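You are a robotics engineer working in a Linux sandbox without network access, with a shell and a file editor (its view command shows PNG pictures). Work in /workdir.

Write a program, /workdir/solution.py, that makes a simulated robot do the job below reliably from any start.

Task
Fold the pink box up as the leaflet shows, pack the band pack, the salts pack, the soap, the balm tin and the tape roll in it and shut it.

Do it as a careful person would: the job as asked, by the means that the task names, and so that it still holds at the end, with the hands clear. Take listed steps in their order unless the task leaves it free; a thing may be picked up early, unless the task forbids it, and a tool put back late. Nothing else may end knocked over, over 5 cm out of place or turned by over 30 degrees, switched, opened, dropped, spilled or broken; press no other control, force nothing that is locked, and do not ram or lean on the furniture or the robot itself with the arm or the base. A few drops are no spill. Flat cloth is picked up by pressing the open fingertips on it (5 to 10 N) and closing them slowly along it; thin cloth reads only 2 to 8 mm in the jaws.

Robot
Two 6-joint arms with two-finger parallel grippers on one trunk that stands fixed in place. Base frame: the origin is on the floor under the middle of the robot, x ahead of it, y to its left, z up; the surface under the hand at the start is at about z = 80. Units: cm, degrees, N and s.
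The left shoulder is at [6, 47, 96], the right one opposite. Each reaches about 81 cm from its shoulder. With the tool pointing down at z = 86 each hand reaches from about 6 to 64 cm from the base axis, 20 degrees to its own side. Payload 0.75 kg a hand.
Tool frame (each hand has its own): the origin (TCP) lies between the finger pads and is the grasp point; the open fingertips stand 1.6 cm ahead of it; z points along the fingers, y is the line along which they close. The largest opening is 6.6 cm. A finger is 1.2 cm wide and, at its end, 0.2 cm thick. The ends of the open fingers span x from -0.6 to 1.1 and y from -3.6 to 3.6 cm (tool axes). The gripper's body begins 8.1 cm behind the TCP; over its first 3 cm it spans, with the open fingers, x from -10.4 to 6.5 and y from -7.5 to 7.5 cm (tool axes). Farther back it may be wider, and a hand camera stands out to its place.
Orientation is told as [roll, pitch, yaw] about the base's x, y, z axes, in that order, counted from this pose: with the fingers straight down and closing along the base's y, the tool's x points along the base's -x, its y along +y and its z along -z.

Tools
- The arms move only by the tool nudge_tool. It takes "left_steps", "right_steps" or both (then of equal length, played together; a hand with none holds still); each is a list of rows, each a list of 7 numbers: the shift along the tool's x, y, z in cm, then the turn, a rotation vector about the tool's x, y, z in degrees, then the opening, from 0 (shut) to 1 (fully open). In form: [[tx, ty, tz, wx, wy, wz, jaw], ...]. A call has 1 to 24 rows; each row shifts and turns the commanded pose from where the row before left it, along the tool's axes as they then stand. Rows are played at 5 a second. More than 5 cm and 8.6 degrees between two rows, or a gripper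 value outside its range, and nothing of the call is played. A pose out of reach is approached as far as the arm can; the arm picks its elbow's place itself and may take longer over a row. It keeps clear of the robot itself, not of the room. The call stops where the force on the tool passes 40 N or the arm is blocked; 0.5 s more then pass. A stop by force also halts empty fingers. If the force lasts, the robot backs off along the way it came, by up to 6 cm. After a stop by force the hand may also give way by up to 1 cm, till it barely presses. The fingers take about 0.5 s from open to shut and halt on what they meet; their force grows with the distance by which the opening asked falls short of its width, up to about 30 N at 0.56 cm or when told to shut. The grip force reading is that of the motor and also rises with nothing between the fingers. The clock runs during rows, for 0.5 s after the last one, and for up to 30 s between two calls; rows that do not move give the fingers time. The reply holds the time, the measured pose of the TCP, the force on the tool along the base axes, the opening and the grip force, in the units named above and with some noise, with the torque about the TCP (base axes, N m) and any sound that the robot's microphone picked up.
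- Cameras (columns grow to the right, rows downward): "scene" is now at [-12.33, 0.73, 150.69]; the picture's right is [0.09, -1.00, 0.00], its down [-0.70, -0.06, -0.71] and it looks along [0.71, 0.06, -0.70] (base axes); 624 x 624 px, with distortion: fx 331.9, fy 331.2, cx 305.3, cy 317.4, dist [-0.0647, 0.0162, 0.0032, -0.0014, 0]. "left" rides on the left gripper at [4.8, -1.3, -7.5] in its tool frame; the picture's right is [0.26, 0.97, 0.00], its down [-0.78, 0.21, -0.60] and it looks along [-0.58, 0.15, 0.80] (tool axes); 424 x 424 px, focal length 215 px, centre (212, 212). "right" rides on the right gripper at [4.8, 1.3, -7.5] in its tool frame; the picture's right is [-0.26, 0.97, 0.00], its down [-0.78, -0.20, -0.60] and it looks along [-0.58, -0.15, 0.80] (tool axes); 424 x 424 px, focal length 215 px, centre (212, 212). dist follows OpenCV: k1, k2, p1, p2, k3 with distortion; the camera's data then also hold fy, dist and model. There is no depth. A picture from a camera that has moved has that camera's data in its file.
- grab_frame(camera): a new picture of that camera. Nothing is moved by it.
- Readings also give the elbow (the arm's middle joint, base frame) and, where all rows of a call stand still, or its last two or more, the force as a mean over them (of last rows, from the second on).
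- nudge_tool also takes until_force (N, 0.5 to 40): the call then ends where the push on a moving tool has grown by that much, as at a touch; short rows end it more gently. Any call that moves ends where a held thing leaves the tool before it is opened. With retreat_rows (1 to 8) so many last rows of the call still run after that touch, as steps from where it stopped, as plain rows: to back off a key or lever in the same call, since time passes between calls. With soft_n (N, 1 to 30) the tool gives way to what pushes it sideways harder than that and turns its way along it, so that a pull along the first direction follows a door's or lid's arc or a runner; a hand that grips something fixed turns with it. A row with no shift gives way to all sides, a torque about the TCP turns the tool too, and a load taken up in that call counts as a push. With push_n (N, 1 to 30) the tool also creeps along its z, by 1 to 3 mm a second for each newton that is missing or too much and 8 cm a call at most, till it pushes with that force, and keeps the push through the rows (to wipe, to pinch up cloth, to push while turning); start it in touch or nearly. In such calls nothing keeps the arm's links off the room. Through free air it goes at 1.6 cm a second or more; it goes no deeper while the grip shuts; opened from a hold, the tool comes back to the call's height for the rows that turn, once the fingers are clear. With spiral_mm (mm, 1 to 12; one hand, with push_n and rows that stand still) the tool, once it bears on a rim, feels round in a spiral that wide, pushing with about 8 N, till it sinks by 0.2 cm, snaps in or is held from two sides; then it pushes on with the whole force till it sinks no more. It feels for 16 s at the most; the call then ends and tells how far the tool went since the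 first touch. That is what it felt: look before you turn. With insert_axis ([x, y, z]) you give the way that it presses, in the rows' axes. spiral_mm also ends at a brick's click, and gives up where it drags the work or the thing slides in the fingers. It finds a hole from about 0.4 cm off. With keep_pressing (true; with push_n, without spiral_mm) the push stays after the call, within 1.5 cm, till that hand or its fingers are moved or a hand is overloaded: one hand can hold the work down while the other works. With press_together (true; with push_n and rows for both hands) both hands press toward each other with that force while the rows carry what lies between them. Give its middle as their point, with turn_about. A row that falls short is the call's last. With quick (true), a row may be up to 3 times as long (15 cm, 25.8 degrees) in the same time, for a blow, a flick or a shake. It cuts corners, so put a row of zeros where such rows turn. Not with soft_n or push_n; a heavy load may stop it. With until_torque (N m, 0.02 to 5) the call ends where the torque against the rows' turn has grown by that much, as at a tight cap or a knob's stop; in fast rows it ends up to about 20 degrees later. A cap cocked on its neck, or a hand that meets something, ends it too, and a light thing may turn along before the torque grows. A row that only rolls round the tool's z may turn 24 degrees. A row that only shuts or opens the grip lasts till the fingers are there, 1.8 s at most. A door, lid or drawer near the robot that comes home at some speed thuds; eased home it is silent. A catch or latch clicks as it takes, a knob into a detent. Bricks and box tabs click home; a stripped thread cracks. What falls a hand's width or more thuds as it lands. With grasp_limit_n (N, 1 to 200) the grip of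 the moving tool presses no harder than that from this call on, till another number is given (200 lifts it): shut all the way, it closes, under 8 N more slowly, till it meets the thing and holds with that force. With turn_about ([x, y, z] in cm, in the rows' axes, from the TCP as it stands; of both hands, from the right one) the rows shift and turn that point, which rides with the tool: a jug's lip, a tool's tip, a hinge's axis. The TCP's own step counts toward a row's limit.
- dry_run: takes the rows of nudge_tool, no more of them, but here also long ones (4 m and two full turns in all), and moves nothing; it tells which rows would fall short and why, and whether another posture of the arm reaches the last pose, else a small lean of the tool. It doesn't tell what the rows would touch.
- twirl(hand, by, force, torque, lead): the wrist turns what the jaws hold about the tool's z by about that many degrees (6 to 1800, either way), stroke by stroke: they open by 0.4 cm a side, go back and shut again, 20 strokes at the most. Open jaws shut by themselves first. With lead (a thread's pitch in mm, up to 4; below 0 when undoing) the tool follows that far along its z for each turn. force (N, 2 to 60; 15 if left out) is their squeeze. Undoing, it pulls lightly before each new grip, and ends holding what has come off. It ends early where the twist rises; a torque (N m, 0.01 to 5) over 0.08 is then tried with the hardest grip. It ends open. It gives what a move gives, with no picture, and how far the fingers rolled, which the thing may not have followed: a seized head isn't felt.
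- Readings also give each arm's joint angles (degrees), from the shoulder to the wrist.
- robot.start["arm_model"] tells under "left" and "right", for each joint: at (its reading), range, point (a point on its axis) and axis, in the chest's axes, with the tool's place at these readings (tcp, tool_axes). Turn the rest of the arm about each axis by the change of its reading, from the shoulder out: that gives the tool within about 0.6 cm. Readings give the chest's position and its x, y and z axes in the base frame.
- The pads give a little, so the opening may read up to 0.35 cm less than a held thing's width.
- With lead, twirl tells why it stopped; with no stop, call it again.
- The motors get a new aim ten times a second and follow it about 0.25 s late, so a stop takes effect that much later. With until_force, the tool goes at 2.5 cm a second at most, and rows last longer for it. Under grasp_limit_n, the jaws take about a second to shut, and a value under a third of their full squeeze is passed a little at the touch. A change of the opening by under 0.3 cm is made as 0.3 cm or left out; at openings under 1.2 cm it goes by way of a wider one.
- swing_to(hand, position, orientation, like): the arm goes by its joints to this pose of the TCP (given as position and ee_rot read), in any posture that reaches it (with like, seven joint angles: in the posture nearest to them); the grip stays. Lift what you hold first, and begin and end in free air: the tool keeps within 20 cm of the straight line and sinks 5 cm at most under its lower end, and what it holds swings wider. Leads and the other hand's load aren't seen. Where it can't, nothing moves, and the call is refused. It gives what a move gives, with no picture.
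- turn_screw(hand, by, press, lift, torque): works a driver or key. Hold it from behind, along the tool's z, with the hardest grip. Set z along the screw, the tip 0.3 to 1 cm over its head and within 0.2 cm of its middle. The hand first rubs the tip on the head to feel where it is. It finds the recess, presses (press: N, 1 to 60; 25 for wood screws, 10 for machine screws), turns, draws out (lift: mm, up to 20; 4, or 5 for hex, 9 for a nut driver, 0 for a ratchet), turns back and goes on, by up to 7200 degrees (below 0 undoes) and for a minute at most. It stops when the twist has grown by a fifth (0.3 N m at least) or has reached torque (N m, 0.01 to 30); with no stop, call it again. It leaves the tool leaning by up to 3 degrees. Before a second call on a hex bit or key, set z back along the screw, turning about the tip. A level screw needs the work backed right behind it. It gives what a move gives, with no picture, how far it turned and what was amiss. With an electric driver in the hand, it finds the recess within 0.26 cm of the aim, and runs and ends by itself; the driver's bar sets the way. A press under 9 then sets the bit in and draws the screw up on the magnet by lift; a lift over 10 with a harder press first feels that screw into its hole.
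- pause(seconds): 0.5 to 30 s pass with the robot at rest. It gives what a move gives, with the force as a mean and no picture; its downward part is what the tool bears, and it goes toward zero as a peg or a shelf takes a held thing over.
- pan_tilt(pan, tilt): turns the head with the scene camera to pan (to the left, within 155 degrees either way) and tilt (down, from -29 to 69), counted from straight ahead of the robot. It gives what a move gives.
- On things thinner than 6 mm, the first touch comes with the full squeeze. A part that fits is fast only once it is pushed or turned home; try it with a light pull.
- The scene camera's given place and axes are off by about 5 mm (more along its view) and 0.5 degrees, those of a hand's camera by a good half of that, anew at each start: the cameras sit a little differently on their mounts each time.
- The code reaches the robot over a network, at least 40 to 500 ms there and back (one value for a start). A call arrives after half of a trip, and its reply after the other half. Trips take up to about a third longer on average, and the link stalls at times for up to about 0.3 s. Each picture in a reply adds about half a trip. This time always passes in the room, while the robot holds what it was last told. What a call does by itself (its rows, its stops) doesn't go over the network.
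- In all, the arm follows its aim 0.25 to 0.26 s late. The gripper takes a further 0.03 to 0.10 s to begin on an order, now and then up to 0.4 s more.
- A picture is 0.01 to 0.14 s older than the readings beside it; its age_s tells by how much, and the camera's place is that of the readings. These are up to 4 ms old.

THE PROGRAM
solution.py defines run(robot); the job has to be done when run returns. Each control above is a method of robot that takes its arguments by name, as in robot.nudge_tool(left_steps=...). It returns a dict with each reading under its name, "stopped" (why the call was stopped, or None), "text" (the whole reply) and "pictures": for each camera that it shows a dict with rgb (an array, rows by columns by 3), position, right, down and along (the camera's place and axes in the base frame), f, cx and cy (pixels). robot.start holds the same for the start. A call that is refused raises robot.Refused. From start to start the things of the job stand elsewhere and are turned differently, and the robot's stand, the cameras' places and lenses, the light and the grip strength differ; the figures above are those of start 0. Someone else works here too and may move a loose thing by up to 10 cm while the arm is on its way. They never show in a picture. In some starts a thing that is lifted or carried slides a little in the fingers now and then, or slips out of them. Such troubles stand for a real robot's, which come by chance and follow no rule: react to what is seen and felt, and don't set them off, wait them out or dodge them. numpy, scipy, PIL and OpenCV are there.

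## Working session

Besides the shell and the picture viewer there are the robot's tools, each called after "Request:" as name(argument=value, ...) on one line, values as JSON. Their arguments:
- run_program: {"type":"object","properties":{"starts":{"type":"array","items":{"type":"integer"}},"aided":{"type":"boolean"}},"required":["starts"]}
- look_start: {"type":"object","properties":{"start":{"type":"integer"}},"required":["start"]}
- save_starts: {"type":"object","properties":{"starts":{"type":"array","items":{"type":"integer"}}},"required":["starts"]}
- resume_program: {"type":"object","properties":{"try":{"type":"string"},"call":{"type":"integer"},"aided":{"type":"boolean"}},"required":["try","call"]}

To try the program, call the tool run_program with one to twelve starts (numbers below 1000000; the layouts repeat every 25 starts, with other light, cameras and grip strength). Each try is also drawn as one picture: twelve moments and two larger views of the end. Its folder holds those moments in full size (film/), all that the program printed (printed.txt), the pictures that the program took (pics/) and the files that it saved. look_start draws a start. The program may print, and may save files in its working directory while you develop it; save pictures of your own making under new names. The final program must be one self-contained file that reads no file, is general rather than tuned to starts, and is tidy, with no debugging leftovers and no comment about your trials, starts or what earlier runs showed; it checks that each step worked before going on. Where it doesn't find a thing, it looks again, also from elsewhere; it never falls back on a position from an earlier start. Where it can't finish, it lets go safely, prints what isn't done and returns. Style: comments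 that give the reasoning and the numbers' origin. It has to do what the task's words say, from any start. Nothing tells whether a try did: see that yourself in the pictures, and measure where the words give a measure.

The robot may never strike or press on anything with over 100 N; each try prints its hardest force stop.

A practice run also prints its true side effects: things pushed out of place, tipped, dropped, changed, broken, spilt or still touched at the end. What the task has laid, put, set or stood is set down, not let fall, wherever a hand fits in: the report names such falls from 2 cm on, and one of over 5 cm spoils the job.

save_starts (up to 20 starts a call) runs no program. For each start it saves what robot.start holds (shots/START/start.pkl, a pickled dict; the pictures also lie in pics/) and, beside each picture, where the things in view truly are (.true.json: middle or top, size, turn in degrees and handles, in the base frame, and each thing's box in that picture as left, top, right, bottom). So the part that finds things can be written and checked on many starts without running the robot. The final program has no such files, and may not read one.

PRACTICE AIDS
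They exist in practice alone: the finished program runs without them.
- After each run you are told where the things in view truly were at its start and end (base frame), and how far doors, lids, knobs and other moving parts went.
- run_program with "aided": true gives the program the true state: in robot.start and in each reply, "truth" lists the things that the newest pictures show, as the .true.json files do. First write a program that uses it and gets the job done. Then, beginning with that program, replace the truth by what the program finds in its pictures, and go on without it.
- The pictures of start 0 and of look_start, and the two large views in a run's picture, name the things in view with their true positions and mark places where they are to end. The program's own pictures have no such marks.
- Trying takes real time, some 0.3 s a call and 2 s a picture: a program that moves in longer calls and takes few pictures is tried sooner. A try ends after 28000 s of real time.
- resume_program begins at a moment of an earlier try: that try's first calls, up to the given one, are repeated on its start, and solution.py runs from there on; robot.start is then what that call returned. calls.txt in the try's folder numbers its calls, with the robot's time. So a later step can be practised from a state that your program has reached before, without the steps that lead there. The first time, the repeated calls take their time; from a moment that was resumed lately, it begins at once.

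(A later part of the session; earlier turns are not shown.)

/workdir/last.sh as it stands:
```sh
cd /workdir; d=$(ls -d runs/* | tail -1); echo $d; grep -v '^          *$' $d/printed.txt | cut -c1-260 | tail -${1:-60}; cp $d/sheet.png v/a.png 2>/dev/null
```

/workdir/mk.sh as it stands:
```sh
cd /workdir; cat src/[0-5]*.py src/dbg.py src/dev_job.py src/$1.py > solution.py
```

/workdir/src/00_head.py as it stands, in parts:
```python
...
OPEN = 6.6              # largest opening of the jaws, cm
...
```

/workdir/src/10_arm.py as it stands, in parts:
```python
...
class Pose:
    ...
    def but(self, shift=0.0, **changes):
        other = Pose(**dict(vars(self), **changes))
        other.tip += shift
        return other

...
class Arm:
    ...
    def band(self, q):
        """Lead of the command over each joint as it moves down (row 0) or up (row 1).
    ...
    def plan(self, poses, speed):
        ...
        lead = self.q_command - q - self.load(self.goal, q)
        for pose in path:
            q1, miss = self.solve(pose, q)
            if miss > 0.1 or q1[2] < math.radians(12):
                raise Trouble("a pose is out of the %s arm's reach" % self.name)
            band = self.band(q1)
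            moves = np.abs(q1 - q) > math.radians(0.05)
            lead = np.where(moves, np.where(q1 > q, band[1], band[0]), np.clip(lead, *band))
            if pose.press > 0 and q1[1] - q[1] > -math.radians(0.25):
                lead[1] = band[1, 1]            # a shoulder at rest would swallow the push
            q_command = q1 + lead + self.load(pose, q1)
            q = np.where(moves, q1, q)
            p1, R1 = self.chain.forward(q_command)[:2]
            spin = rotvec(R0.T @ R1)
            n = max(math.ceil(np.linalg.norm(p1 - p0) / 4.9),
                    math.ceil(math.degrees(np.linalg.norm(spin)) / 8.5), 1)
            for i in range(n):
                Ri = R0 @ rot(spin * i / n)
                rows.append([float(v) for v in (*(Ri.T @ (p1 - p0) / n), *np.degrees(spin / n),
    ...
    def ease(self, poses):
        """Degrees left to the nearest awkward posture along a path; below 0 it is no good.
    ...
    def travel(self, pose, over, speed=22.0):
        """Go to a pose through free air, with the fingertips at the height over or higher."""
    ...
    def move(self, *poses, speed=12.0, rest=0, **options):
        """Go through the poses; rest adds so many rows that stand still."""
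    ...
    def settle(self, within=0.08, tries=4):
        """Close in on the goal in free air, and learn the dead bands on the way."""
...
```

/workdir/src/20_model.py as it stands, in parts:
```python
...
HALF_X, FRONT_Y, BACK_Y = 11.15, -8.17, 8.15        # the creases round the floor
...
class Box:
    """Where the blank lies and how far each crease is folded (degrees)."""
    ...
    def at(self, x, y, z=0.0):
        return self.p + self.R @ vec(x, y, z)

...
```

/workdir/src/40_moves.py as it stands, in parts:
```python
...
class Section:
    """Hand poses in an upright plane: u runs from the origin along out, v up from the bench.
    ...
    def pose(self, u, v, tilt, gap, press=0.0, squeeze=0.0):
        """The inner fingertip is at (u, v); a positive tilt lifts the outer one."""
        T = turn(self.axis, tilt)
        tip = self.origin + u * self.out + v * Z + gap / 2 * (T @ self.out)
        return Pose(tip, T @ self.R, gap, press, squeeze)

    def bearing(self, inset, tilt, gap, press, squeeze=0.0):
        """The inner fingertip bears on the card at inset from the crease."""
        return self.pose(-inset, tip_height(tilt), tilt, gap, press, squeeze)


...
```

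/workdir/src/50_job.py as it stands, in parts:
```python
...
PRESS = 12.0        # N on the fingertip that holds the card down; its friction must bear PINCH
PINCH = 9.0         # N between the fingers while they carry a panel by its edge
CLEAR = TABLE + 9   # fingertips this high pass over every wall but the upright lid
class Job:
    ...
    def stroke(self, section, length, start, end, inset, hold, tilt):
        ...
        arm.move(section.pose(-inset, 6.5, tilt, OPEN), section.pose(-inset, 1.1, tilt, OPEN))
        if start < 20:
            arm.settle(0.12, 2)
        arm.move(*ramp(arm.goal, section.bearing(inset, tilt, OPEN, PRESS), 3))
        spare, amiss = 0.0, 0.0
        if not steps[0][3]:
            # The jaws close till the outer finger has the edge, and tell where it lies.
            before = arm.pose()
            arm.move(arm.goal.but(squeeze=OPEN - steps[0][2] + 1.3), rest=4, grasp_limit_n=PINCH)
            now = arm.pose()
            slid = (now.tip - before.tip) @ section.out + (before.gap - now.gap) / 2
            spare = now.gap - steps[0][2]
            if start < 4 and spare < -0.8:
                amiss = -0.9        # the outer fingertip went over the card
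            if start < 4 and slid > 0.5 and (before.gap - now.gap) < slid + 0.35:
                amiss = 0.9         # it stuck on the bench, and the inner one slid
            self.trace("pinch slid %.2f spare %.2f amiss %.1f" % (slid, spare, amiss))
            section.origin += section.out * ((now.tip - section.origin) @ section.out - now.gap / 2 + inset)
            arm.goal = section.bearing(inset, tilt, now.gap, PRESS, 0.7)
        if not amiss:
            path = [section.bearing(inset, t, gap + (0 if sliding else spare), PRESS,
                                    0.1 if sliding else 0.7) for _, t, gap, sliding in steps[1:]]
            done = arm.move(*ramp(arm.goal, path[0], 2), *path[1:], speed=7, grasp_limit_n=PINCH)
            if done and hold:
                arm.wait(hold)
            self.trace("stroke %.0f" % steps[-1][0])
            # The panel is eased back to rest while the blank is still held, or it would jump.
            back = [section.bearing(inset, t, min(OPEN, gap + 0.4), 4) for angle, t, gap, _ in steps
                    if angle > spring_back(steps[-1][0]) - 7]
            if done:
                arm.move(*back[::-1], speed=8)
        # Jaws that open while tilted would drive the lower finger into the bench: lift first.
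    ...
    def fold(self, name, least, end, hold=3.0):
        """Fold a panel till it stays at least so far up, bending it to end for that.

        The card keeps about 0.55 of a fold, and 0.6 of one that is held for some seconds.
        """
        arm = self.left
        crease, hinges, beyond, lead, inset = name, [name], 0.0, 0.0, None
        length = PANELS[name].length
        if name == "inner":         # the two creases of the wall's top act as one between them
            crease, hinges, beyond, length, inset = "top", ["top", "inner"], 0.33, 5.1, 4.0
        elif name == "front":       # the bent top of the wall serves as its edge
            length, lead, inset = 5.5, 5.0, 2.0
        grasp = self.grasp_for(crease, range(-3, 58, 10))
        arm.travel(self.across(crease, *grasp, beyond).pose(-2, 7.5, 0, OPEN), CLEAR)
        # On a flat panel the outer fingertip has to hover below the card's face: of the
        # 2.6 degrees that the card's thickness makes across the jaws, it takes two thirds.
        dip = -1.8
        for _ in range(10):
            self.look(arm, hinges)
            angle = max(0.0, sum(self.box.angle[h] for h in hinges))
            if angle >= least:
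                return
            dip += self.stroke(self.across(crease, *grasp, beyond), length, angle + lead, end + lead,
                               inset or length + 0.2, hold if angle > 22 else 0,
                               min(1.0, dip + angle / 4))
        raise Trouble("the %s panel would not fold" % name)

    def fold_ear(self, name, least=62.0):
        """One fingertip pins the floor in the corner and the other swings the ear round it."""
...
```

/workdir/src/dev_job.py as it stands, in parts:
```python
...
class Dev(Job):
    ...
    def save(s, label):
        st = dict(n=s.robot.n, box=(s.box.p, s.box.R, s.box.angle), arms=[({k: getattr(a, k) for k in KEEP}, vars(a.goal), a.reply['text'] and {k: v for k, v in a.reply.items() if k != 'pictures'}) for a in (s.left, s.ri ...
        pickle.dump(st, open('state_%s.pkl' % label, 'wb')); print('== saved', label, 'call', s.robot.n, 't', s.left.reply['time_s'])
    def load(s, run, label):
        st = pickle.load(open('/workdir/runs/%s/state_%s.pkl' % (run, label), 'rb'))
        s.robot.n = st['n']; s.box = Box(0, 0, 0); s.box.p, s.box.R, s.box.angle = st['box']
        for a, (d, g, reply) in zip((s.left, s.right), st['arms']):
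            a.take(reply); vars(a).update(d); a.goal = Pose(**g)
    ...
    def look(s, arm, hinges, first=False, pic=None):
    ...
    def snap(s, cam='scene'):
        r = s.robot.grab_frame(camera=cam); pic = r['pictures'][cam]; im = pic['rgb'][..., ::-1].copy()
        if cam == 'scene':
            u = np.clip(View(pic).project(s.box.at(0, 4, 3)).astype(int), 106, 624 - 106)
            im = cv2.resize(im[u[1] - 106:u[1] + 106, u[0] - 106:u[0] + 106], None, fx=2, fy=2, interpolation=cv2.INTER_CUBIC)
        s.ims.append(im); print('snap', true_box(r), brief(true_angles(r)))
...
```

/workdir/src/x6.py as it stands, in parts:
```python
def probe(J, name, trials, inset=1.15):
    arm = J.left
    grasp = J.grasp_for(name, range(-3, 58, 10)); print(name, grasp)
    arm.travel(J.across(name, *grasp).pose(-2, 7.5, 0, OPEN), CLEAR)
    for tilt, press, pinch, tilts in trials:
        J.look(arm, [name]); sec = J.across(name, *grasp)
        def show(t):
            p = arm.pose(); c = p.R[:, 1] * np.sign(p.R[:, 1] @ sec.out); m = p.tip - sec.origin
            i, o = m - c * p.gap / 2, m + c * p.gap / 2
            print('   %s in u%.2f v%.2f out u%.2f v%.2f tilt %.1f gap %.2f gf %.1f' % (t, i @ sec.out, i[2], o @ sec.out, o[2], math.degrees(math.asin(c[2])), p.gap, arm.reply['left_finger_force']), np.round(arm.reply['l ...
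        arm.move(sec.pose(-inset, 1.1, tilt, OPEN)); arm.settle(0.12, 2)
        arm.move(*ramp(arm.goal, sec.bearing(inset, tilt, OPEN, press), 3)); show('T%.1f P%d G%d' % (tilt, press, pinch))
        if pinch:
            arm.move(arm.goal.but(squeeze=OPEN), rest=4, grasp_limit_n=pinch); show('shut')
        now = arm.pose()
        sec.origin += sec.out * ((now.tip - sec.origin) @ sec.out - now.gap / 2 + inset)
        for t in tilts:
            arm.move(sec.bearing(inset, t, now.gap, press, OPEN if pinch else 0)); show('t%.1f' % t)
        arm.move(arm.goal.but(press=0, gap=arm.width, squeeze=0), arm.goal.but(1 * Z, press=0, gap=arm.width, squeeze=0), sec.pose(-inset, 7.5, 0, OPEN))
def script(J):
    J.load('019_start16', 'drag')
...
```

```bash
cd /workdir; sh last.sh 70
```

```text
runs/020_start16
side- (-1, 0)
look 8 q0.96 105 tw [-1.9  1.1  4.4] box [44.5 26.4] -5.2 ([44.4, 26.3], -5.0) side-=0
   T0.0 P12 G0 in u-0.74 v0.30 out u5.76 v0.36 tilt 0.5 gap 6.50 gf 0.0 [-2 -1 22] 44.4 A 0.0
   t-1.0 in u-1.07 v0.30 out u5.53 v0.20 tilt -0.9 gap 6.61 gf 0.0 [ 8 -3  2] 44.3 A 0.0
   t-2.0 in u-1.09 v0.30 out u5.52 v0.10 tilt -1.7 gap 6.61 gf 0.1 [ 5 -3 16] 44.3 A 0.0
   t-3.0 in u-0.98 v0.37 out u5.56 v0.05 tilt -2.8 gap 6.55 gf 0.0 [ 9 -4  6] 44.3 A 0.0
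   t-4.0 in u-1.01 v0.48 out u5.53 v0.05 tilt -3.8 gap 6.55 gf 0.1 [ 7 -1 26] 44.3 A 0.0
   t-5.0 in u-1.02 v0.61 out u5.54 v0.08 tilt -4.7 gap 6.58 gf 0.0 [ 4 -1 29] 44.3 A 0.0
   t-6.0 in u-1.04 v0.72 out u5.50 v0.06 tilt -5.8 gap 6.58 gf 0.0 [ 4  1 35] 44.3 A 0.0
   t-4.0 in u-1.04 v0.49 out u5.53 v0.06 tilt -3.8 gap 6.58 gf 0.1 [-4  4 14] 44.3 A 0.0
   t-3.0 in u-1.03 v0.36 out u5.55 v0.06 tilt -2.7 gap 6.58 gf 0.1 [-3  5 11] 44.3 A 0.0
   t-2.0 in u-1.02 v0.30 out u5.58 v0.12 tilt -1.6 gap 6.61 gf 0.1 [-5  4  9] 44.3 A 0.0
   t-1.0 in u-1.02 v0.30 out u5.59 v0.22 tilt -0.7 gap 6.61 gf 0.0 [-6  5  9] 44.3 A 0.0
   t0.0 in u-1.04 v0.31 out u5.54 v0.35 tilt 0.3 gap 6.58 gf 0.0 [-7  5 11] 44.3 A 0.0
look 24 q0.98 109 tw [-1.9  1.   4.6] box [44.4 26.4] -5.1 ([44.3, 26.3], -5.0) side-=0
   T-1.8 P12 G9 in u-0.79 v0.30 out u5.76 v0.14 tilt -1.4 gap 6.55 gf 0.1 [-4  1 18] 44.3 A 0.0
   shut in u-0.70 v0.31 out u5.04 v0.13 tilt -1.8 gap 5.74 gf 8.5 [-6  5 11] 44.2 A 0.2
   t-1.0 in u-1.02 v0.30 out u4.61 v0.21 tilt -1.0 gap 5.63 gf 5.2 [-3  7  9] 44.2 A 1.1
   t0.0 in u-0.97 v0.31 out u4.60 v0.34 tilt 0.3 gap 5.57 gf 7.6 [-7  7 13] 44.2 A 2.5
   t1.0 in u-0.97 v0.32 out u4.59 v0.43 tilt 1.2 gap 5.57 gf 7.4 [-4  7 11] 44.2 A 3.5
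   t2.0 in u-0.95 v0.30 out u4.62 v0.50 tilt 2.1 gap 5.57 gf 7.7 [-6  7 11] 44.2 A 4.5
   t4.0 in u-0.95 v0.30 out u4.60 v0.70 tilt 4.1 gap 5.57 gf 6.8 [-6  6 10] 44.2 A 6.9
   t6.0 in u-0.95 v0.29 out u4.55 v0.90 tilt 6.4 gap 5.54 gf 6.5 [-7  6 12] 44.2 A 9.5
   t8.0 in u-0.95 v0.31 out u4.53 v1.10 tilt 8.2 gap 5.54 gf 6.7 [-6  7 12] 44.2 A 11.5
look 38 q0.98 109 tw [-1.9  1.   4.5] box [44.3 26.2] -5.0 ([44.3, 26.2], -5.0) side-=-0
   T-2.6 P14 G6 in u-0.85 v0.32 out u5.66 v0.07 tilt -2.2 gap 6.52 gf 0.0 [ 0  1 24] 44.3 A 0.0
   shut in u-0.66 v0.34 out u5.04 v0.10 tilt -2.5 gap 5.71 gf 10.4 [-6  7 14] 44.2 A 0.0
   t-1.0 in u-1.13 v0.31 out u4.58 v0.22 tilt -1.0 gap 5.71 gf 6.5 [-3  7 12] 44.2 A 1.9
   t0.0 in u-1.13 v0.31 out u4.58 v0.32 tilt 0.0 gap 5.71 gf 6.1 [-3  7 13] 44.2 A 3.0
   t1.0 in u-1.13 v0.31 out u4.58 v0.44 tilt 1.2 gap 5.71 gf 6.2 [-3  6 11] 44.2 A 4.4
   t2.0 in u-1.13 v0.32 out u4.57 v0.50 tilt 1.8 gap 5.71 gf 6.2 [-3  7 10] 44.2 A 5.1
   t4.0 in u-1.13 v0.30 out u4.56 v0.70 tilt 4.0 gap 5.71 gf 5.3 [-6  6 14] 44.2 A 7.7
   t6.0 in u-1.12 v0.32 out u4.53 v0.89 tilt 5.8 gap 5.68 gf 5.3 [-5  6 11] 44.2 A 9.9
   t8.0 in u-1.13 v0.30 out u4.50 v1.08 tilt 7.8 gap 5.68 gf 4.8 [-6  8 13] 44.2 A 12.3
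look 50 q0.94 104 tw [-1.9  1.1  4.4] box [44.5 26.1] -5.0 ([44.4, 26.1], -5.0) side-=0
   T-2.6 P14 G9 in u-0.85 v0.38 out u5.73 v0.13 tilt -2.2 gap 6.58 gf 0.0 [ 3 -1 26] 44.5 A 0.1
   shut in u-0.77 v0.38 out u5.03 v0.13 tilt -2.5 gap 5.80 gf 7.7 [-4  3 15] 44.4 A 0.1
   t8.0 in u-1.12 v0.33 out u4.57 v1.11 tilt 7.7 gap 5.74 gf 6.0 [-6  8 13] 44.4 A 12.4
look 57 q0.99 110 tw [-2.   1.   4.9] box [44.4 26. ] -4.1 ([44.4, 26.0], -4.0) side-=-0
   T-1.8 P14 G12 in u-0.79 v0.37 out u5.68 v0.20 tilt -1.6 gap 6.47 gf 0.2 [-5 -2 23] 44.4 A 0.0
   shut in u-0.63 v0.36 out u5.08 v0.20 tilt -1.6 gap 5.71 gf 11.4 [-6  4 13] 44.3 A 0.3
   t8.0 in u-1.13 v0.36 out u4.48 v1.11 tilt 7.6 gap 5.66 gf 10.7 [-6  8 15] 44.3 A 11.2
```

```bash
cd /workdir; python3 - <<'E'
s=open('src/50_job.py').read()
s=s.replace("arm.move(arm.goal.but(squeeze=OPEN - steps[0][2] + 1.3), rest=4, grasp_limit_n=PINCH)","arm.move(arm.goal.but(squeeze=OPEN), rest=4, grasp_limit_n=PINCH)")
s=s.replace("arm.goal = section.bearing(inset, tilt, now.gap, PRESS, 0.7)","arm.goal = section.bearing(inset, tilt, now.gap, PRESS, OPEN)")
s=s.replace("""            path = [section.bearing(inset, t, gap + (0 if sliding else spare), PRESS,
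                                    0.1 if sliding else 0.7) for _, t, gap, sliding in steps[1:]]
""","""            # Any new order makes the jaws let go for a moment, so they stay told to shut
            # till the edge lies deep on the finger.
            path = [section.bearing(inset, t, gap + (0 if sliding else spare), PRESS,
                                    0.1 if sliding else 0.7 if angle - t > 28 else OPEN)
                    for angle, t, gap, sliding in steps[1:]]
""")
s=s.replace("dip = -1.8","dip = -2.1").replace("it takes two thirds","it takes four fifths")
s+='''
    def place(self, x, y, yaw):
        """Move the box by its near side wall."""
        arm = self.left
        goal = Box(x, y, yaw)

        def holding(box, side):
            return Section(box.at(-HALF_X, 0), box.R @ -X, side).pose(0, 2.8, 0, 0)

        side = max((1, -1), key=lambda s: arm.ease([holding(b, s) for b in (self.box, goal)]))
        arm.travel(holding(self.box, side).but(5 * Z, gap=4.5), CLEAR)
        self.look(arm, ["side-"])
        start, end = holding(self.box, side), holding(goal, side)
        arm.move(start.but(gap=4.5))
        arm.move(start, rest=4, grasp_limit_n=14)
        # Lifted a little, the box rubs on the bench with its own weight only.
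        arm.move(start.but(0.6 * Z), end.but(0.6 * Z), end, speed=6)
        arm.settle(0.2, 2)
        arm.move(end.but(gap=3.5), rest=2)
        arm.move(end.but(5 * Z, gap=3.5))
        self.box.p, self.box.R = goal.p, goal.R
        self.look(arm, ["side-"])
'''
open('src/50_job.py','w').write(s)
E
cat > src/x5.py <<'E'
def script(J):
    J.load('019_start16', 'drag')
    J.fold('side-', 72, 138); J.place(44, 26, 0); J.save('side-'); J.fold('side+', 72, 138); J.snap(); J.save('sides')
    for e in ('front ear+', 'back ear+', 'back ear-', 'front ear-'): J.fold_ear(e)
    J.snap(); J.save('ears')
E
sh mk.sh x5
```

```text
(no output)
```

Request:
resume_program(try="runs/019_start16", call=6, aided=true)

```text
start 16: the program ran to its end; ended at 264 s after 156 calls; force stops 0; side effects: none; picture: runs/021_start16/film.png
truly, at the start (base frame, cm): pink box middle [49.6, 24.3, 80.1], turned -3.0 degrees; band pack middle [48.5, -4.4, 81.5], turned -87.0 degrees; pink box inside top [49.6, 24.5, 80.3], turned -3.0 degrees; salts pack middle [41.1, -4.2, 81.6], turned -94.0 degrees; soap middle [33.8, -4.3, 81.3], turned -88.0 degrees; balm tin middle [45.0, -14.2, 81.3], turned -90.0 degrees; tape roll middle [36.5, -14.2, 81.6], turned -90.0 degrees; dark goods tray middle [41.0, -9.0, 80.5], turned -90.0 degrees; add key middle [58.1, -10.5, 85.9], slid to -0.0 (shut 0.0, open 0.2); start key middle [58.1, -14.5, 85.9], slid to -0.0 (shut 0.0, open 0.2); pink box left front ear middle [35.4, 14.3, 80.1], turned to -0.0 degrees (shut 90.0, open 0.0); pink box left side middle [36.0, 25.0, 80.1], turned to 0.0 degrees (shut 90.0, open 0.0); clear key middle [58.1, -18.5, 85.9], slid to -0.0 (shut 0.0, open 0.2); hold timer middle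 [57.5, -14.5, 82.9], turned -90.0 degrees; pink box left back ear middle [36.6, 35.6, 80.1], turned to 0.0 degrees (shut 90.0, open 0.0); strap ring middle [54.7, -24.5, 80.2], turned 0.0 degrees
truly, at the end (base frame, cm): pink box middle [42.3, 28.2, 80.1], turned 9.0 degrees; band pack middle [48.5, -4.4, 81.5], turned -87.0 degrees; pink box inside top [42.3, 28.3, 80.3], turned 9.0 degrees; salts pack middle [41.1, -4.2, 81.6], turned -94.0 degrees; soap middle [33.8, -4.3, 81.3], turned -88.0 degrees; balm tin middle [45.0, -14.2, 81.3], turned -90.0 degrees; tape roll middle [36.5, -14.2, 81.6], turned -90.0 degrees; pink box right side middle [55.7, 30.4, 80.2], turned to 0.2 degrees (shut 90.0, open 0.0); pink box right front ear middle [57.5, 19.8, 80.2], turned to 0.3 degrees (shut 90.0, open 0.0); pink box right back ear middle [54.0, 40.8, 80.2], turned to 0.1 degrees (shut 90.0, open 0.0); pink box front wall middle [44.0, 17.7, 80.2], turned to 0.1 degrees (shut 90.0, open 0.0); pink box back wall middle [40.5, 38.6, 80.1], turned to -0.0 degrees (shut 90.0, open 0.0); pink box wall top middle [44.5, 14.9, 80.2], turned to -0.0 degrees (shut 90.0, open 0.0); pink box inner wall middle [44.9, 12.2, 80.2], turned to 0.0 degrees (shut 90.0, open 0.0); middle bench drawer middle [50.0, 25.0, 66.8], slid to 0.0 (shut 0.0, open 36.0); pink box right lid wing middle [51.2, 51.0, 80.2], turned to 0.0 degrees (shut 90.0, open 0.0)
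truly, parts that move: add key slides from 0 (shut) to 2 (open) mm: -0 at the start, -0 to -0 on the way, -0 at the end; start key slides from 0 (shut) to 2 (open) mm: -0 at the start, -0 to -0 on the way, -0 at the end; pink box left front ear turns from 90 (shut) to 0 (open) degrees: -0 at the start, -10.3 to 0.1 on the way, -0.8 at the end; pink box left side turns from 90 (shut) to 0 (open) degrees: 0 at the start, 0 to 139.5 on the way, 78.1 at the end; clear key slides from 0 (shut) to 2 (open) mm: -0 at the start, -0 to -0 on the way, -0 at the end; pink box left back ear turns from 90 (shut) to 0 (open) degrees: 0 at the start, -10.2 to 0.1 on the way, -0.8 at the end; pink box back wall turns from 90 (shut) to 0 (open) degrees: 0 at the start, -0.4 to 0 on the way, -0 at the end; pink box front wall turns from 90 (shut) to 0 (open) degrees: 0 at the start, 0 to 0.3 on the way, 0.1 at the end
```

```bash
cd /workdir; sh last.sh 70
```

```text
runs/021_start16
look 8 q0.97 107 tw [-1.9  1.   4.4] box [44.5 26.4] -5.2 ([44.4, 26.3], -5.0) side-=0
   pinch slid 0.10 spare -0.38 amiss 0.0 err [-0.   0.2 -0.1] w5.7/6.6 gf 8.4 F [-6  5 10] [44.3, 26.3] 
   stroke 63 err [ 0.3  0.  -1. ] w2.0/4.9 gf 0.1 F [-4  1  3] [44.2, 26.1] 
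look 16 q0.94 105 tw [-1.9  1.1  4.3] box [44.6 26. ] -5.0 ([44.5, 26.0], -5.0) side-=1
   pinch slid 0.11 spare -0.43 amiss 0.0 err [-0.1  0.2 -0. ] w5.6/6.6 gf 7.4 F [-6  6 13] [44.4, 26.0] 
   stroke 64 err [ 0.3  0.2 -0.9] w2.7/4.8 gf 0.0 F [-7  3  4] [44.5, 25.7] 
look 25 q0.94 102 tw [-1.9  1.1  4.9] box [44.9 25.6] -4.2 ([44.8, 25.5], -4.0) side-=0
   pinch slid 0.20 spare -0.35 amiss 0.0 err [-0.1  0.2 -0. ] w5.7/6.6 gf 8.8 F [-5  6 11] [44.7, 25.5] 
   stroke 63 err [ 0.4  0.3 -0.9] w2.9/4.9 gf 0.0 F [-6  4  5] [44.6, 25.4] 
look 34 q0.94 105 tw [-2.   1.   4.9] box [45.  25.3] -4.0 ([45.0, 25.3], -4.0) side-=2
   pinch slid 0.12 spare -0.28 amiss 0.0 err [-0.   0.2  0. ] w5.8/6.6 gf 8.1 F [-2  6 14] [44.9, 25.2] 
   stroke 65 err [ 0.4  0.3 -0.8] w3.2/4.9 gf 0.1 F [-7  6  9] [45.0, 25.1] side-=7
look 42 q0.96 107 tw [-2.1  1.   4.8] box [45.3 24.9] -4.0 ([45.3, 24.9], -4.0) side-=7
   pinch slid 0.09 spare -0.37 amiss 0.0 err [-0.   0.1  0. ] w5.7/6.6 gf 8.1 F [-3  2 15] [45.2, 24.9] 
   stroke 70 err [ 0.1  0.1 -0.1] w5.0/4.8 gf 7.4 F [-14   7  23] [45.7, 24.7] side-=61
look 51 q0.87 96 tw [-2.   1.1  5.1] box [45.8 24.7] -3.1 ([45.8, 24.7], -3.0) side-=27
   pinch slid 0.19 spare -0.54 amiss 0.0 err [-0.   0.2 -0. ] w5.5/6.6 gf 6.3 F [-1  4 14] [45.6, 24.6] 
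   stroke 97 err [ 0.3  0.2 -0. ] w4.1/3.8 gf 7.3 F [-11   7  23] [46.0, 24.5] side-=95
look 59 q0.88 88 tw [-2.2  1.   4.4] box [46.3 24.3] -2.9 ([46.3, 24.3], -3.0) side-=52
   stroke 138 err [ 0.1  0.2 -0.1] w1.8/1.8 gf 4.3 F [-15   6  21] [46.6, 24.2] side-=140 backE-=-10 frontE-=-10
look 66 q0.93 92 tw [-2.2  0.9  4.6] box [47.1 24. ] -2.0 ([47.1, 24.0], -2.0) side-=79
look 69 q0.75 78 tw [-1.8  0.5  4.7] box [47.1 23.9] -2.0 ([47.1, 24.0], -2.0) side-=79
look 75 q0.76 77 tw [-2.   0.5  5. ] box [44.1 25.8] -0.1 ([44.1, 25.8], 0.0) side-=79
== saved side- call 75 t 126.8
look 77 q0.94 83 tw [-2.4  0.3  3.9] box [44.  25.7] 0.1 ([44.1, 25.8], 0.0) side+=0
   pinch slid 0.27 spare -0.07 amiss 0.0 err [-0.   0.1 -0.1] w6.0/6.6 gf 6.2 F [ 0  0 17] [44.3, 25.8] 
   stroke 63 err [-1.1 -0.2 -1.8] w0.0/5.2 gf 10.0 F [-1 -1  7] [44.6, 26.2] 
look 86 q0.94 74 tw [-2.5  0.5  3.7] box [44.  26.2] 1.0 ([44.0, 26.3], 1.0) side+=1
   pinch slid 0.23 spare 0.13 amiss 0.0 err [-0.2  0.1 -0.1] w6.2/6.6 gf 7.1 F [-7  3 19] [44.2, 26.2] 
   stroke 64 err [-1.3 -0.3 -1.7] w0.5/5.4 gf 0.1 F [ 0 -4  8] [44.2, 26.5] 
look 95 q0.94 76 tw [-2.7  0.5  3.7] box [43.8 26.4] 1.9 ([43.8, 26.5], 2.0) side+=0
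   pinch slid 0.22 spare 0.13 amiss 0.0 err [-0.2 -0.  -0.2] w6.2/6.6 gf 7.2 F [-3  3 20] [43.9, 26.5] 
   stroke 63 err [-0.9 -0.4 -1.2] w1.9/5.4 gf 0.1 F [ 0 -1 10] [43.8, 26.7] 
look 104 q0.97 78 tw [-3.   0.3  3.4] box [43.4 26.8] 3.0 ([43.4, 26.8], 3.0) side+=0
   pinch slid 0.40 spare -0.12 amiss 0.0 err [-0.   0.  -0.2] w5.9/6.6 gf 8.0 F [ 6 -1 24] [43.6, 26.8] 
   stroke 63 err [-1.1 -0.5 -1.1] w2.1/5.1 gf 0.0 F [ 0 -3 13] [43.3, 27.0] 
look 112 q0.96 77 tw [-3.   0.4  3.3] box [43.1 27.1] 4.0 ([43.1, 27.1], 4.0) side+=0
   pinch slid 0.17 spare 0.10 amiss 0.0 err [-0.1  0.  -0.2] w6.2/6.6 gf 8.2 F [ 6 -3 20] [43.3, 27.1] 
   stroke 63 err [-1.4 -0.1 -2. ] w0.0/5.3 gf 19.4 F [0 0 6] [43.1, 27.4] 
look 121 q0.96 78 tw [-3.2  0.3  3.3] box [43.  27.2] 5.0 ([43.0, 27.2], 5.0) side+=0
   pinch slid 0.38 spare -0.01 amiss 0.0 err [-0.1  0.1 -0.2] w6.0/6.6 gf 8.5 F [ 0  1 12] [43.3, 27.2] 
   stroke 63 err [-1.4 -0.  -2. ] w0.0/5.2 gf 5.1 F [-2 -1  4] [42.9, 27.6] 
look 129 q0.97 77 tw [-3.2  0.2  3.5] box [42.8 27.4] 5.9 ([42.8, 27.4], 6.0) side+=0
   pinch slid 0.45 spare -0.04 amiss 0.0 err [-0.   0.1 -0.3] w6.0/6.6 gf 8.9 F [-1  0 15] [43.1, 27.4] 
   stroke 64 err [-1.  -0.3 -1.1] w2.4/5.2 gf 0.0 F [ 3 -1  9] [42.6, 27.7] 
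look 137 q0.94 76 tw [-3.3  0.1  3.5] box [42.7 27.6] 7.0 ([42.7, 27.6], 7.0) side+=0
   pinch slid 0.35 spare -0.01 amiss 0.0 err [-0.1  0.1 -0.3] w6.0/6.6 gf 7.1 F [-1  1 16] [42.9, 27.6] 
   stroke 63 err [-1.2 -0.3 -1.6] w1.0/5.2 gf 0.1 F [ 1 -1  8] [42.8, 28.0] 
look 145 q0.95 77 tw [-3.3  0.   3.5] box [42.9 27.8] 8.0 ([42.9, 27.8], 8.0) side+=0
   pinch slid 0.44 spare -0.15 amiss 0.0 err [-0.1  0.1 -0.3] w5.9/6.6 gf 5.6 F [-7  4 12] [43.0, 27.8] 
   stroke 63 err [-1.4 -0.1 -2. ] w0.0/5.1 gf 0.1 F [ 0 -1  6] [42.8, 28.2] 
look 154 q0.93 74 tw [-3.4 -0.   3.7] box [42.8 28. ] 9.0 ([42.8, 28.0], 9.0) side+=0
   pinch slid 0.42 spare -0.07 amiss 0.0 err [-0.1  0.1 -0.3] w6.0/6.6 gf 8.2 F [ 3 -1 17] [42.9, 28.0] 
   stroke 63 err [-1.  -0.3 -1.1] w2.4/5.2 gf 0.0 F [ 2 -2 11] [42.4, 28.2] 
Traceback (most recent call last):
  File "solution.py", line 1107, in run
    try: script(J)
         ~~~~~~^^^
  File "solution.py", line 1113, in script
    J.fold('side-', 72, 138); J.place(44, 26, 0); J.save('side-'); J.fold('side+', 72, 138); J.snap(); J.save('sides')
                                                                   ~~~~~~^^^^^^^^^^^^^^^^^^
  File "solution.py", line 921, in fold
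    raise Trouble("the %s panel would not fold" % name)
<run_path>.Trouble: the side+ panel would not fold
```

```bash
cd /workdir; python3 - <<'E'
s=open('src/x6.py').read()
s=s[:s.index('def script')]
s=s.replace("""        for t in tilts:
            arm.move(sec.bearing(inset, t, now.gap, press, OPEN if pinch else 0)); show('t%.1f' % t)
""","""        for t in tilts:
            arm.move(sec.bearing(inset, t, arm.width, press, OPEN if pinch else 0)); show('t%.1f' % t)
            if arm.width < 4.2: break
""")
s+='''def script(J):
    J.load('021_start16', 'side-')
    probe(J, 'side+', [(-2.1, 12, 9, (2, 5, 8, 11, 14, 17, 20, 24, 28, 32, 40))], 1.15)
    probe(J, 'wing-', [(-2.1, 12, 9, (2, 5, 8, 11, 14, 17, 20, 24, 28, 32, 40))], 1.9)
    probe(J, 'flap', [(-2.1, 12, 9, (8, 18, 28, 40))], 1.9)
'''
open('src/x6.py','w').write(s)
E
sh mk.sh x6
```

```text
(no output)
```

Request:
resume_program(try="runs/021_start16", call=75, aided=true)

```text
start 16: the program ran to its end; ended at 184 s after 40 calls; force stops 0; side effects: none; picture: runs/022_start16/film.png
truly, at the start (base frame, cm): pink box middle [49.6, 24.3, 80.1], turned -3.0 degrees; band pack middle [48.5, -4.4, 81.5], turned -87.0 degrees; pink box inside top [49.6, 24.5, 80.3], turned -3.0 degrees; salts pack middle [41.1, -4.2, 81.6], turned -94.0 degrees; soap middle [33.8, -4.3, 81.3], turned -88.0 degrees; balm tin middle [45.0, -14.2, 81.3], turned -90.0 degrees; tape roll middle [36.5, -14.2, 81.6], turned -90.0 degrees; dark goods tray middle [41.0, -9.0, 80.5], turned -90.0 degrees; add key middle [58.1, -10.5, 85.9], slid to -0.0 (shut 0.0, open 0.2); start key middle [58.1, -14.5, 85.9], slid to -0.0 (shut 0.0, open 0.2); pink box left front ear middle [35.4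, 14.3, 80.1], turned to -0.0 degrees (shut 90.0, open 0.0); pink box left side middle [36.0, 25.0, 80.1], turned to 0.0 degrees (shut 90.0, open 0.0); clear key middle [58.1, -18.5, 85.9], slid to -0.0 (shut 0.0, open 0.2); hold timer middle [57.5, -14.5, 82.9], turned -90.0 degrees; pink box left back ear middle [36.6, 35.6, 80.1], turned to 0.0 degrees (shut 90.0, open 0.0); strap ring middle [54.7, -24.5, 80.2], turned 0.0 degrees
truly, at the end (base frame, cm): pink box middle [43.2, 26.4, 80.2], turned 0.0 degrees; band pack middle [48.5, -4.4, 81.5], turned -87.0 degrees; pink box inside top [43.2, 26.5, 80.3], turned 0.0 degrees; salts pack middle [41.1, -4.2, 81.6], turned -94.0 degrees; soap middle [33.8, -4.3, 81.3], turned -88.0 degrees; balm tin middle [45.0, -14.2, 81.3], turned -90.0 degrees; tape roll middle [36.5, -14.2, 81.6], turned -90.0 degrees; pink box lid flap middle [43.4, 56.8, 80.2], turned to 0.1 degrees (shut 90.0, open 0.0); pink box lid middle [43.3, 47.1, 80.1], turned to 0.0 degrees (shut 90.0, open 0.0); pink box left lid wing middle [30.9, 47.5, 80.9], turned to 25.0 degrees (shut 90.0, open 0.0); pink box right lid wing middle [55.9, 47.4, 80.2], turned to 0.0 degrees (shut 90.0, open 0.0); pink box back wall middle [43.3, 37.0, 80.2], turned to -0.0 degrees (shut 90.0, open 0.0); pink box left back ear middle [31.6, 37.0, 82.5], turned to -0.8 degrees (shut 90.0, open 0.0); pink box right back ear middle [56.9, 36.9, 80.2], turned to 0.1 degrees (shut 90.0, open 0.0); yoga block middle [66.5, 68.5, 83.8], turned -9.0 degrees; pink box left side middle [31.6, 26.4, 82.6], turned to 78.5 degrees (shut 90.0, open 0.0)
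truly, parts that move: add key slides from 0 (shut) to 2 (open) mm: -0 at the start, -0 to -0 on the way, -0 at the end; start key slides from 0 (shut) to 2 (open) mm: -0 at the start, -0 to -0 on the way, -0 at the end; pink box left front ear turns from 90 (shut) to 0 (open) degrees: -0 at the start, -10.3 to 0.1 on the way, -0.8 at the end; pink box left side turns from 90 (shut) to 0 (open) degrees: 0 at the start, 0 to 139.5 on the way, 78.5 at the end; clear key slides from 0 (shut) to 2 (open) mm: -0 at the start, -0 to -0 on the way, -0 at the end; pink box left back ear turns from 90 (shut) to 0 (open) degrees: 0 at the start, -10.2 to 0.1 on the way, -0.8 at the end; pink box back wall turns from 90 (shut) to 0 (open) degrees: 0 at the start, -0.4 to 0 on the way, -0 at the end; pink box front wall turns from 90 (shut) to 0 (open) degrees: 0 at the start, 0 to 0.3 on the way, 0.1 at the end
```

```bash
cd /workdir; sh last.sh 70
```

```text
runs/022_start16
side+ (-1, 0)
look 77 q0.89 79 tw [-2.3  0.5  4. ] box [44.  25.7] 0.1 ([44.1, 25.8], 0.0) side+=0
   T-2.1 P12 G9 in u-1.37 v0.31 out u5.15 v0.02 tilt -2.6 gap 6.52 gf 0.0 [-6  3 19] 44.1 A 0.3
   shut in u-1.12 v0.30 out u5.01 v0.03 tilt -2.5 gap 6.13 gf 7.9 [-13   7  16] 44.2 A 0.3
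   t2.0 in u-1.12 v0.38 out u3.84 v0.49 tilt 1.2 gap 4.96 gf 0.1 [-1  0 -1] 43.3 A 1.1
   t5.0 in u-0.99 v0.37 out u2.67 v0.62 tilt 3.9 gap 3.67 gf 0.0 [13 -5  3] 43.3 A 1.0
wing- (-1, 0)
look 88 q0.98 41 tw [-2.7  0.2  4.7] box [43.2 26. ] -0.2 ([43.2, 25.9], 0.0) wing-=0
   T-2.1 P12 G9 in u-1.53 v0.30 out u4.91 v0.10 tilt -1.8 gap 6.44 gf 0.0 [-4  1 26] 43.2 A 0.1
   shut in u-1.35 v0.33 out u4.11 v0.12 tilt -2.2 gap 5.46 gf 9.1 [-7 -2 16] 43.1 A 0.1
   t2.0 in u-1.89 v0.37 out u3.57 v0.51 tilt 1.5 gap 5.46 gf 8.2 [-3  1 11] 43.1 A 5.2
   t5.0 in u-1.89 v0.38 out u3.52 v0.81 tilt 4.5 gap 5.43 gf 7.9 [-6 -1 12] 43.1 A 9.3
   t8.0 in u-1.93 v0.38 out u3.43 v1.08 tilt 7.5 gap 5.40 gf 6.5 [-8  2 15] 43.1 A 13.4
   t11.0 in u-1.88 v0.41 out u3.41 v1.38 tilt 10.4 gap 5.38 gf 6.3 [-7  2 14] 43.1 A 17.1
   t14.0 in u-1.94 v0.44 out u3.27 v1.69 tilt 13.5 gap 5.35 gf 8.7 [-9  3 16] 43.1 A 21.2
   t17.0 in u-1.95 v0.45 out u3.12 v1.96 tilt 16.5 gap 5.29 gf 7.7 [-10   4  19] 43.1 A 25.3
   t20.0 in u-1.94 v0.47 out u3.02 v2.21 tilt 19.3 gap 5.26 gf 6.6 [-11   5  18] 43.1 A 28.9
   t24.0 in u-1.96 v0.48 out u2.79 v2.55 tilt 23.6 gap 5.18 gf 7.2 [-12   5  20] 43.1 A 34.7
   t28.0 in u-1.99 v0.51 out u2.53 v2.85 tilt 27.4 gap 5.10 gf 5.9 [-12   2  21] 43.1 A 39.7
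   t32.0 in u-1.97 v0.53 out u2.30 v3.16 tilt 31.6 gap 5.01 gf 7.3 [-14   4  22] 43.1 A 45.2
   t40.0 in u-2.00 v0.55 out u1.76 v3.60 tilt 39.1 gap 4.84 gf 5.5 [-12   4  24] 43.1 A 55.0
flap (-1, 0)
look 107 q1.00 43 tw [-2.4 -0.2  4.8] box [43.1 26. ] 0.1 ([43.1, 26.0], 0.0) flap=0
   T-2.1 P12 G9 in u-1.98 v0.37 out u4.63 v0.10 tilt -2.3 gap 6.61 gf 0.0 [-2 -1 25] 43.1 A 0.1
   shut in u-1.92 v0.38 out u4.01 v0.09 tilt -2.8 gap 5.94 gf 8.5 [-7 -4 23] 43.2 A 0.0
   t8.0 in u-1.94 v0.54 out u3.90 v1.29 tilt 7.3 gap 5.88 gf 6.4 [5 3 8] 43.2 A 13.9
   t18.0 in u-1.71 v0.62 out u2.21 v1.81 tilt 16.9 gap 4.09 gf 0.1 [-1 -5 19] 43.2 A 0.1
```

```bash
cd /workdir; python3 - <<'E'
s=open('src/10_arm.py').read()
old=s[s.index("            if pose.press > 0 and q1[1]"):s.index("            q_command = q1 + lead")]
new='''            if pose.press > 0:
                # A shoulder at rest would swallow the push, and a rising one, given its
                # whole lead, would lift the fingertip off: both err toward pressing harder.
                rising = q1[1] - q[1] < -math.radians(0.25)
                lead[1] = band[0, 1] * max(0.25, 1 - pose.press / 13) if rising else band[1, 1]
'''
s=s.replace(old,new); open('src/10_arm.py','w').write(s)
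s=open('src/50_job.py').read()
s=s.replace("""            # Any new order makes the jaws let go for a moment, so they stay told to shut
            # till the edge lies deep on the finger.
""","""            # While the edge is locked on the finger the jaws keep their force; once it
            # slides, they have to close in step with the arm.
""")
s=s.replace("path = [section.bearing(inset, t, gap + (0 if sliding else spare), PRESS,","path = [section.bearing(inset, t, gap + (0 if sliding else spare), PRESS + 3,")
s=s.replace("*path[1:], speed=7, grasp_limit_n=PINCH)\n            if done and hold","*path[1:], speed=6, grasp_limit_n=PINCH)\n            if done and hold")
open('src/50_job.py','w').write(s)
E
cat > src/x5.py <<'E'
def script(J):
    J.load('021_start16', 'side-')
    J.fold('side+', 72, 138); J.snap(); J.save('sides')
    for e in ('front ear+', 'back ear+', 'back ear-', 'front ear-'): J.fold_ear(e)
    J.snap(); J.save('ears')
E
sh mk.sh x5
```

```text
(no output)
```

Request:
resume_program(try="runs/021_start16", call=75, aided=true)

```text
start 16: the program ran to its end; ended at 265 s after 78 calls; force stops 1, the hardest at 40 N; side effects: none; picture: runs/023_start16/film.png
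truly, at the start (base frame, cm): pink box middle [49.6, 24.3, 80.1], turned -3.0 degrees; band pack middle [48.5, -4.4, 81.5], turned -87.0 degrees; pink box inside top [49.6, 24.5, 80.3], turned -3.0 degrees; salts pack middle [41.1, -4.2, 81.6], turned -94.0 degrees; soap middle [33.8, -4.3, 81.3], turned -88.0 degrees; balm tin middle [45.0, -14.2, 81.3], turned -90.0 degrees; tape roll middle [36.5, -14.2, 81.6], turned -90.0 degrees; dark goods tray middle [41.0, -9.0, 80.5], turned -90.0 degrees; add key middle [58.1, -10.5, 85.9], slid to -0.0 (shut 0.0, open 0.2); start key middle [58.1, -14.5, 85.9], slid to -0.0 (shut 0.0, open 0.2); pink box left front ear middle [35.4, 14.3, 80.1], turned to -0.0 degrees (shut 90.0, open 0.0); pink box left side middle [36.0, 25.0, 80.1], turned to 0.0 degrees (shut 90.0, open 0.0); clear key middle [58.1, -18.5, 85.9], slid to -0.0 (shut 0.0, open 0.2); hold timer middle [57.5, -14.5, 82.9], turned -90.0 degrees; pink box left back ear middle [36.6, 35.6, 80.1], turned to 0.0 degrees (shut 90.0, open 0.0); strap ring middle [54.7, -24.5, 80.2], turned 0.0 degrees
truly, at the end (base frame, cm): pink box middle [42.5, 27.1, 80.2], turned 1.0 degrees; band pack middle [48.5, -4.4, 81.5], turned -87.0 degrees; pink box inside top [42.5, 27.2, 80.3], turned 1.0 degrees; salts pack middle [41.1, -4.2, 81.6], turned -94.0 degrees; soap middle [33.8, -4.3, 81.3], turned -88.0 degrees; balm tin middle [45.0, -14.2, 81.3], turned -90.0 degrees; tape roll middle [36.5, -14.2, 81.6], turned -90.0 degrees; pink box left front ear middle [33.0, 18.7, 83.6], turned to 80.9 degrees (shut 90.0, open 0.0); pink box left side middle [30.3, 26.9, 82.4], turned to 64.7 degrees (shut 90.0, open 0.0); pink box front wall middle [42.7, 16.4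, 80.2], turned to 0.0 degrees (shut 90.0, open 0.0); pink box wall top middle [42.7, 13.7, 80.2], turned to -0.0 degrees (shut 90.0, open 0.0); pink box inner wall middle [42.7, 10.9, 80.2], turned to -0.0 degrees (shut 90.0, open 0.0); pink box left back ear middle [32.6, 35.7, 83.5], turned to 70.0 degrees (shut 90.0, open 0.0); pink box right front ear middle [52.1, 18.6, 83.5], turned to 74.2 degrees (shut 90.0, open 0.0); pink box back wall middle [42.4, 37.7, 80.2], turned to -0.0 degrees (shut 90.0, open 0.0); pink box right side middle [54.6, 27.2, 82.4], turned to 68.4 degrees (shut 90.0, open 0.0)
truly, parts that move: add key slides from 0 (shut) to 2 (open) mm: -0 at the start, -0 to -0 on the way, -0 at the end; start key slides from 0 (shut) to 2 (open) mm: -0 at the start, -0 to -0 on the way, -0 at the end; pink box left front ear turns from 90 (shut) to 0 (open) degrees: -0 at the start, -2.4 to 149.4 on the way, 80.9 at the end; pink box left side turns from 90 (shut) to 0 (open) degrees: 0 at the start, 0 to 78.8 on the way, 64.7 at the end; clear key slides from 0 (shut) to 2 (open) mm: -0 at the start, -0 to -0 on the way, -0 at the end; pink box left back ear turns from 90 (shut) to 0 (open) degrees: 0 at the start, -0.8 to 132.8 on the way, 70 at the end; pink box front wall turns from 90 (shut) to 0 (open) degrees: 0.3 at the start, 0 to 0.3 on the way, 0 at the end; pink box back wall turns from 90 (shut) to 0 (open) degrees: -0.1 at the start, -0.2 to 0.2 on the way, -0 at the end
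```

```bash
cd /workdir; sh last.sh 70
```

```text
runs/023_start16
look 77 q0.89 79 tw [-2.3  0.5  4.1] box [44.  25.7] 0.1 ([44.1, 25.8], 0.0) side+=0
   pinch slid 0.18 spare 0.07 amiss 0.0 err [-0.2  0.1 -0.1] w6.1/6.6 gf 7.2 F [-15   6  16] [44.2, 25.8] 
   stroke 63 err [-1.  -0.6 -1.3] w1.6/5.3 gf 0.1 F [-2  0 12] [44.4, 25.9] side+=9
look 86 q0.86 70 tw [-2.4  0.5  3.6] box [44.2 26.3] -1.0 ([44.2, 26.4], -1.0) side+=9
   STOP 90 stopped in row 3 (left hand): the force on the tool passed its limit at 40 N (the readings are from after the 
   pinch slid 1.40 spare -1.54 amiss 0.0 err [0.4 0.1 0.6] w4.5/6.6 gf 0.1 F [-9  4  0] [43.8, 26.5] 
   stroke 72 err [-0.8 -0.4 -0.8] w1.2/3.5 gf 0.0 F [-1 -1 14] [43.2, 26.7] side+=1
look 95 q0.84 58 tw [-2.4  0.7  3.5] box [43.5 27. ] -1.1 ([43.5, 27.1], -1.0) side+=8
   pinch slid 0.25 spare 0.08 amiss 0.0 err [-0.1  0.  -0. ] w6.1/6.6 gf 6.4 F [-10   6  15] [43.7, 27.0] 
   stroke 72 err [-0.4 -0.3 -0. ] w4.5/5.2 gf 7.4 F [ 7 -1 21] [42.2, 27.4] side+=57
look 104 q0.84 61 tw [-2.4  0.9  3.8] box [42.5 27.3] -0.1 ([42.5, 27.4], 0.0) side+=28
   pinch slid 0.12 spare -0.17 amiss 0.0 err [-0.3  0.1 -0. ] w5.9/6.6 gf 6.5 F [ 1 -1 14] [42.6, 27.4] 
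   stroke 98 err [-0.7 -0.6 -0.1] w3.2/4.1 gf 0.1 F [ 2 -1 18] [42.2, 27.5] side+=109
look 112 q0.85 57 tw [-2.5  0.9  3.6] box [42.4 27.7] 0.0 ([42.4, 27.7], 0.0) side+=60
   stroke 138 err [-0.4 -0.4  0.3] w2.2/2.2 gf 4.4 F [ 3 -1 16] [42.2, 27.9] side+=140 frontE+=-12
look 119 q0.90 63 tw [-2.4  0.8  3.6] box [42.5 27.8] 0.1 ([42.5, 27.7], 0.0) side+=79
snap ([42.5, 27.7, 80.2], 0.0, 0) side+=79
== saved sides call 120 t 201.7
look 122 q0.85 66 tw [-2.1  0.7  3.7] box [42.6 27.8] 0.1 ([42.5, 27.7], 0.0) front ear+=-1
   ear err [ 0.   0.1 -0.1] w1.1/0.4 gf 5.8 F [-11   5   8] [43.1, 27.8] frontE+=138 side+=66
look 128 q0.79 65 tw [-2.1  0.6  3.3] box [43.1 28. ] -0.9 ([43.1, 28.0], -1.0) front ear+=75
look 130 q0.81 54 tw [-2.4  0.4  3. ] box [43.1 28. ] -0.9 ([43.1, 28.0], -1.0) back ear+=-1
   ear err [-0.  -0.3  0. ] w1.0/0.4 gf 8.3 F [-3  1  7] [43.9, 27.6] backE+=136 side+=69
look 136 q0.86 76 tw [-2.3  0.2  3.3] box [43.7 27.6] 1.0 ([43.7, 27.5], 1.0) back ear+=73
look 138 q0.97 116 tw [-1.9  0.6  4.1] box [43.8 27.5] 0.8 ([43.7, 27.5], 1.0) back ear-=-1
   ear err [-0.2  0.1  0. ] w0.7/0.4 gf 19.1 F [ 6 -3  7] [42.9, 25.2] backE-=133 side-=65
look 144 q0.80 150 tw [-2.2  0.5  4.5] box [42.8 24.8] -9.0 ([42.7, 24.9], -9.0) back ear-=70
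look 146 q0.79 104 tw [-1.7  0.8  4.6] box [42.7 24.9] -9.0 ([42.7, 24.9], -9.0) front ear-=-1
   ear err [ 0.   0.7 -0.1] w1.4/0.4 gf 7.4 F [ 7 -4  7] [42.9, 27.0] frontE-=149 side-=62
look 152 q0.75 177 tw [-1.5  1.   4.9] box [42.5 27.2] 0.9 ([42.5, 27.1], 1.0) front ear-=81
snap ([42.5, 27.1, 80.2], 1.0, 0) frontE-=81 side-=65 backE-=70 frontE+=74 side+=68
== saved ears call 153 t 264.6
```

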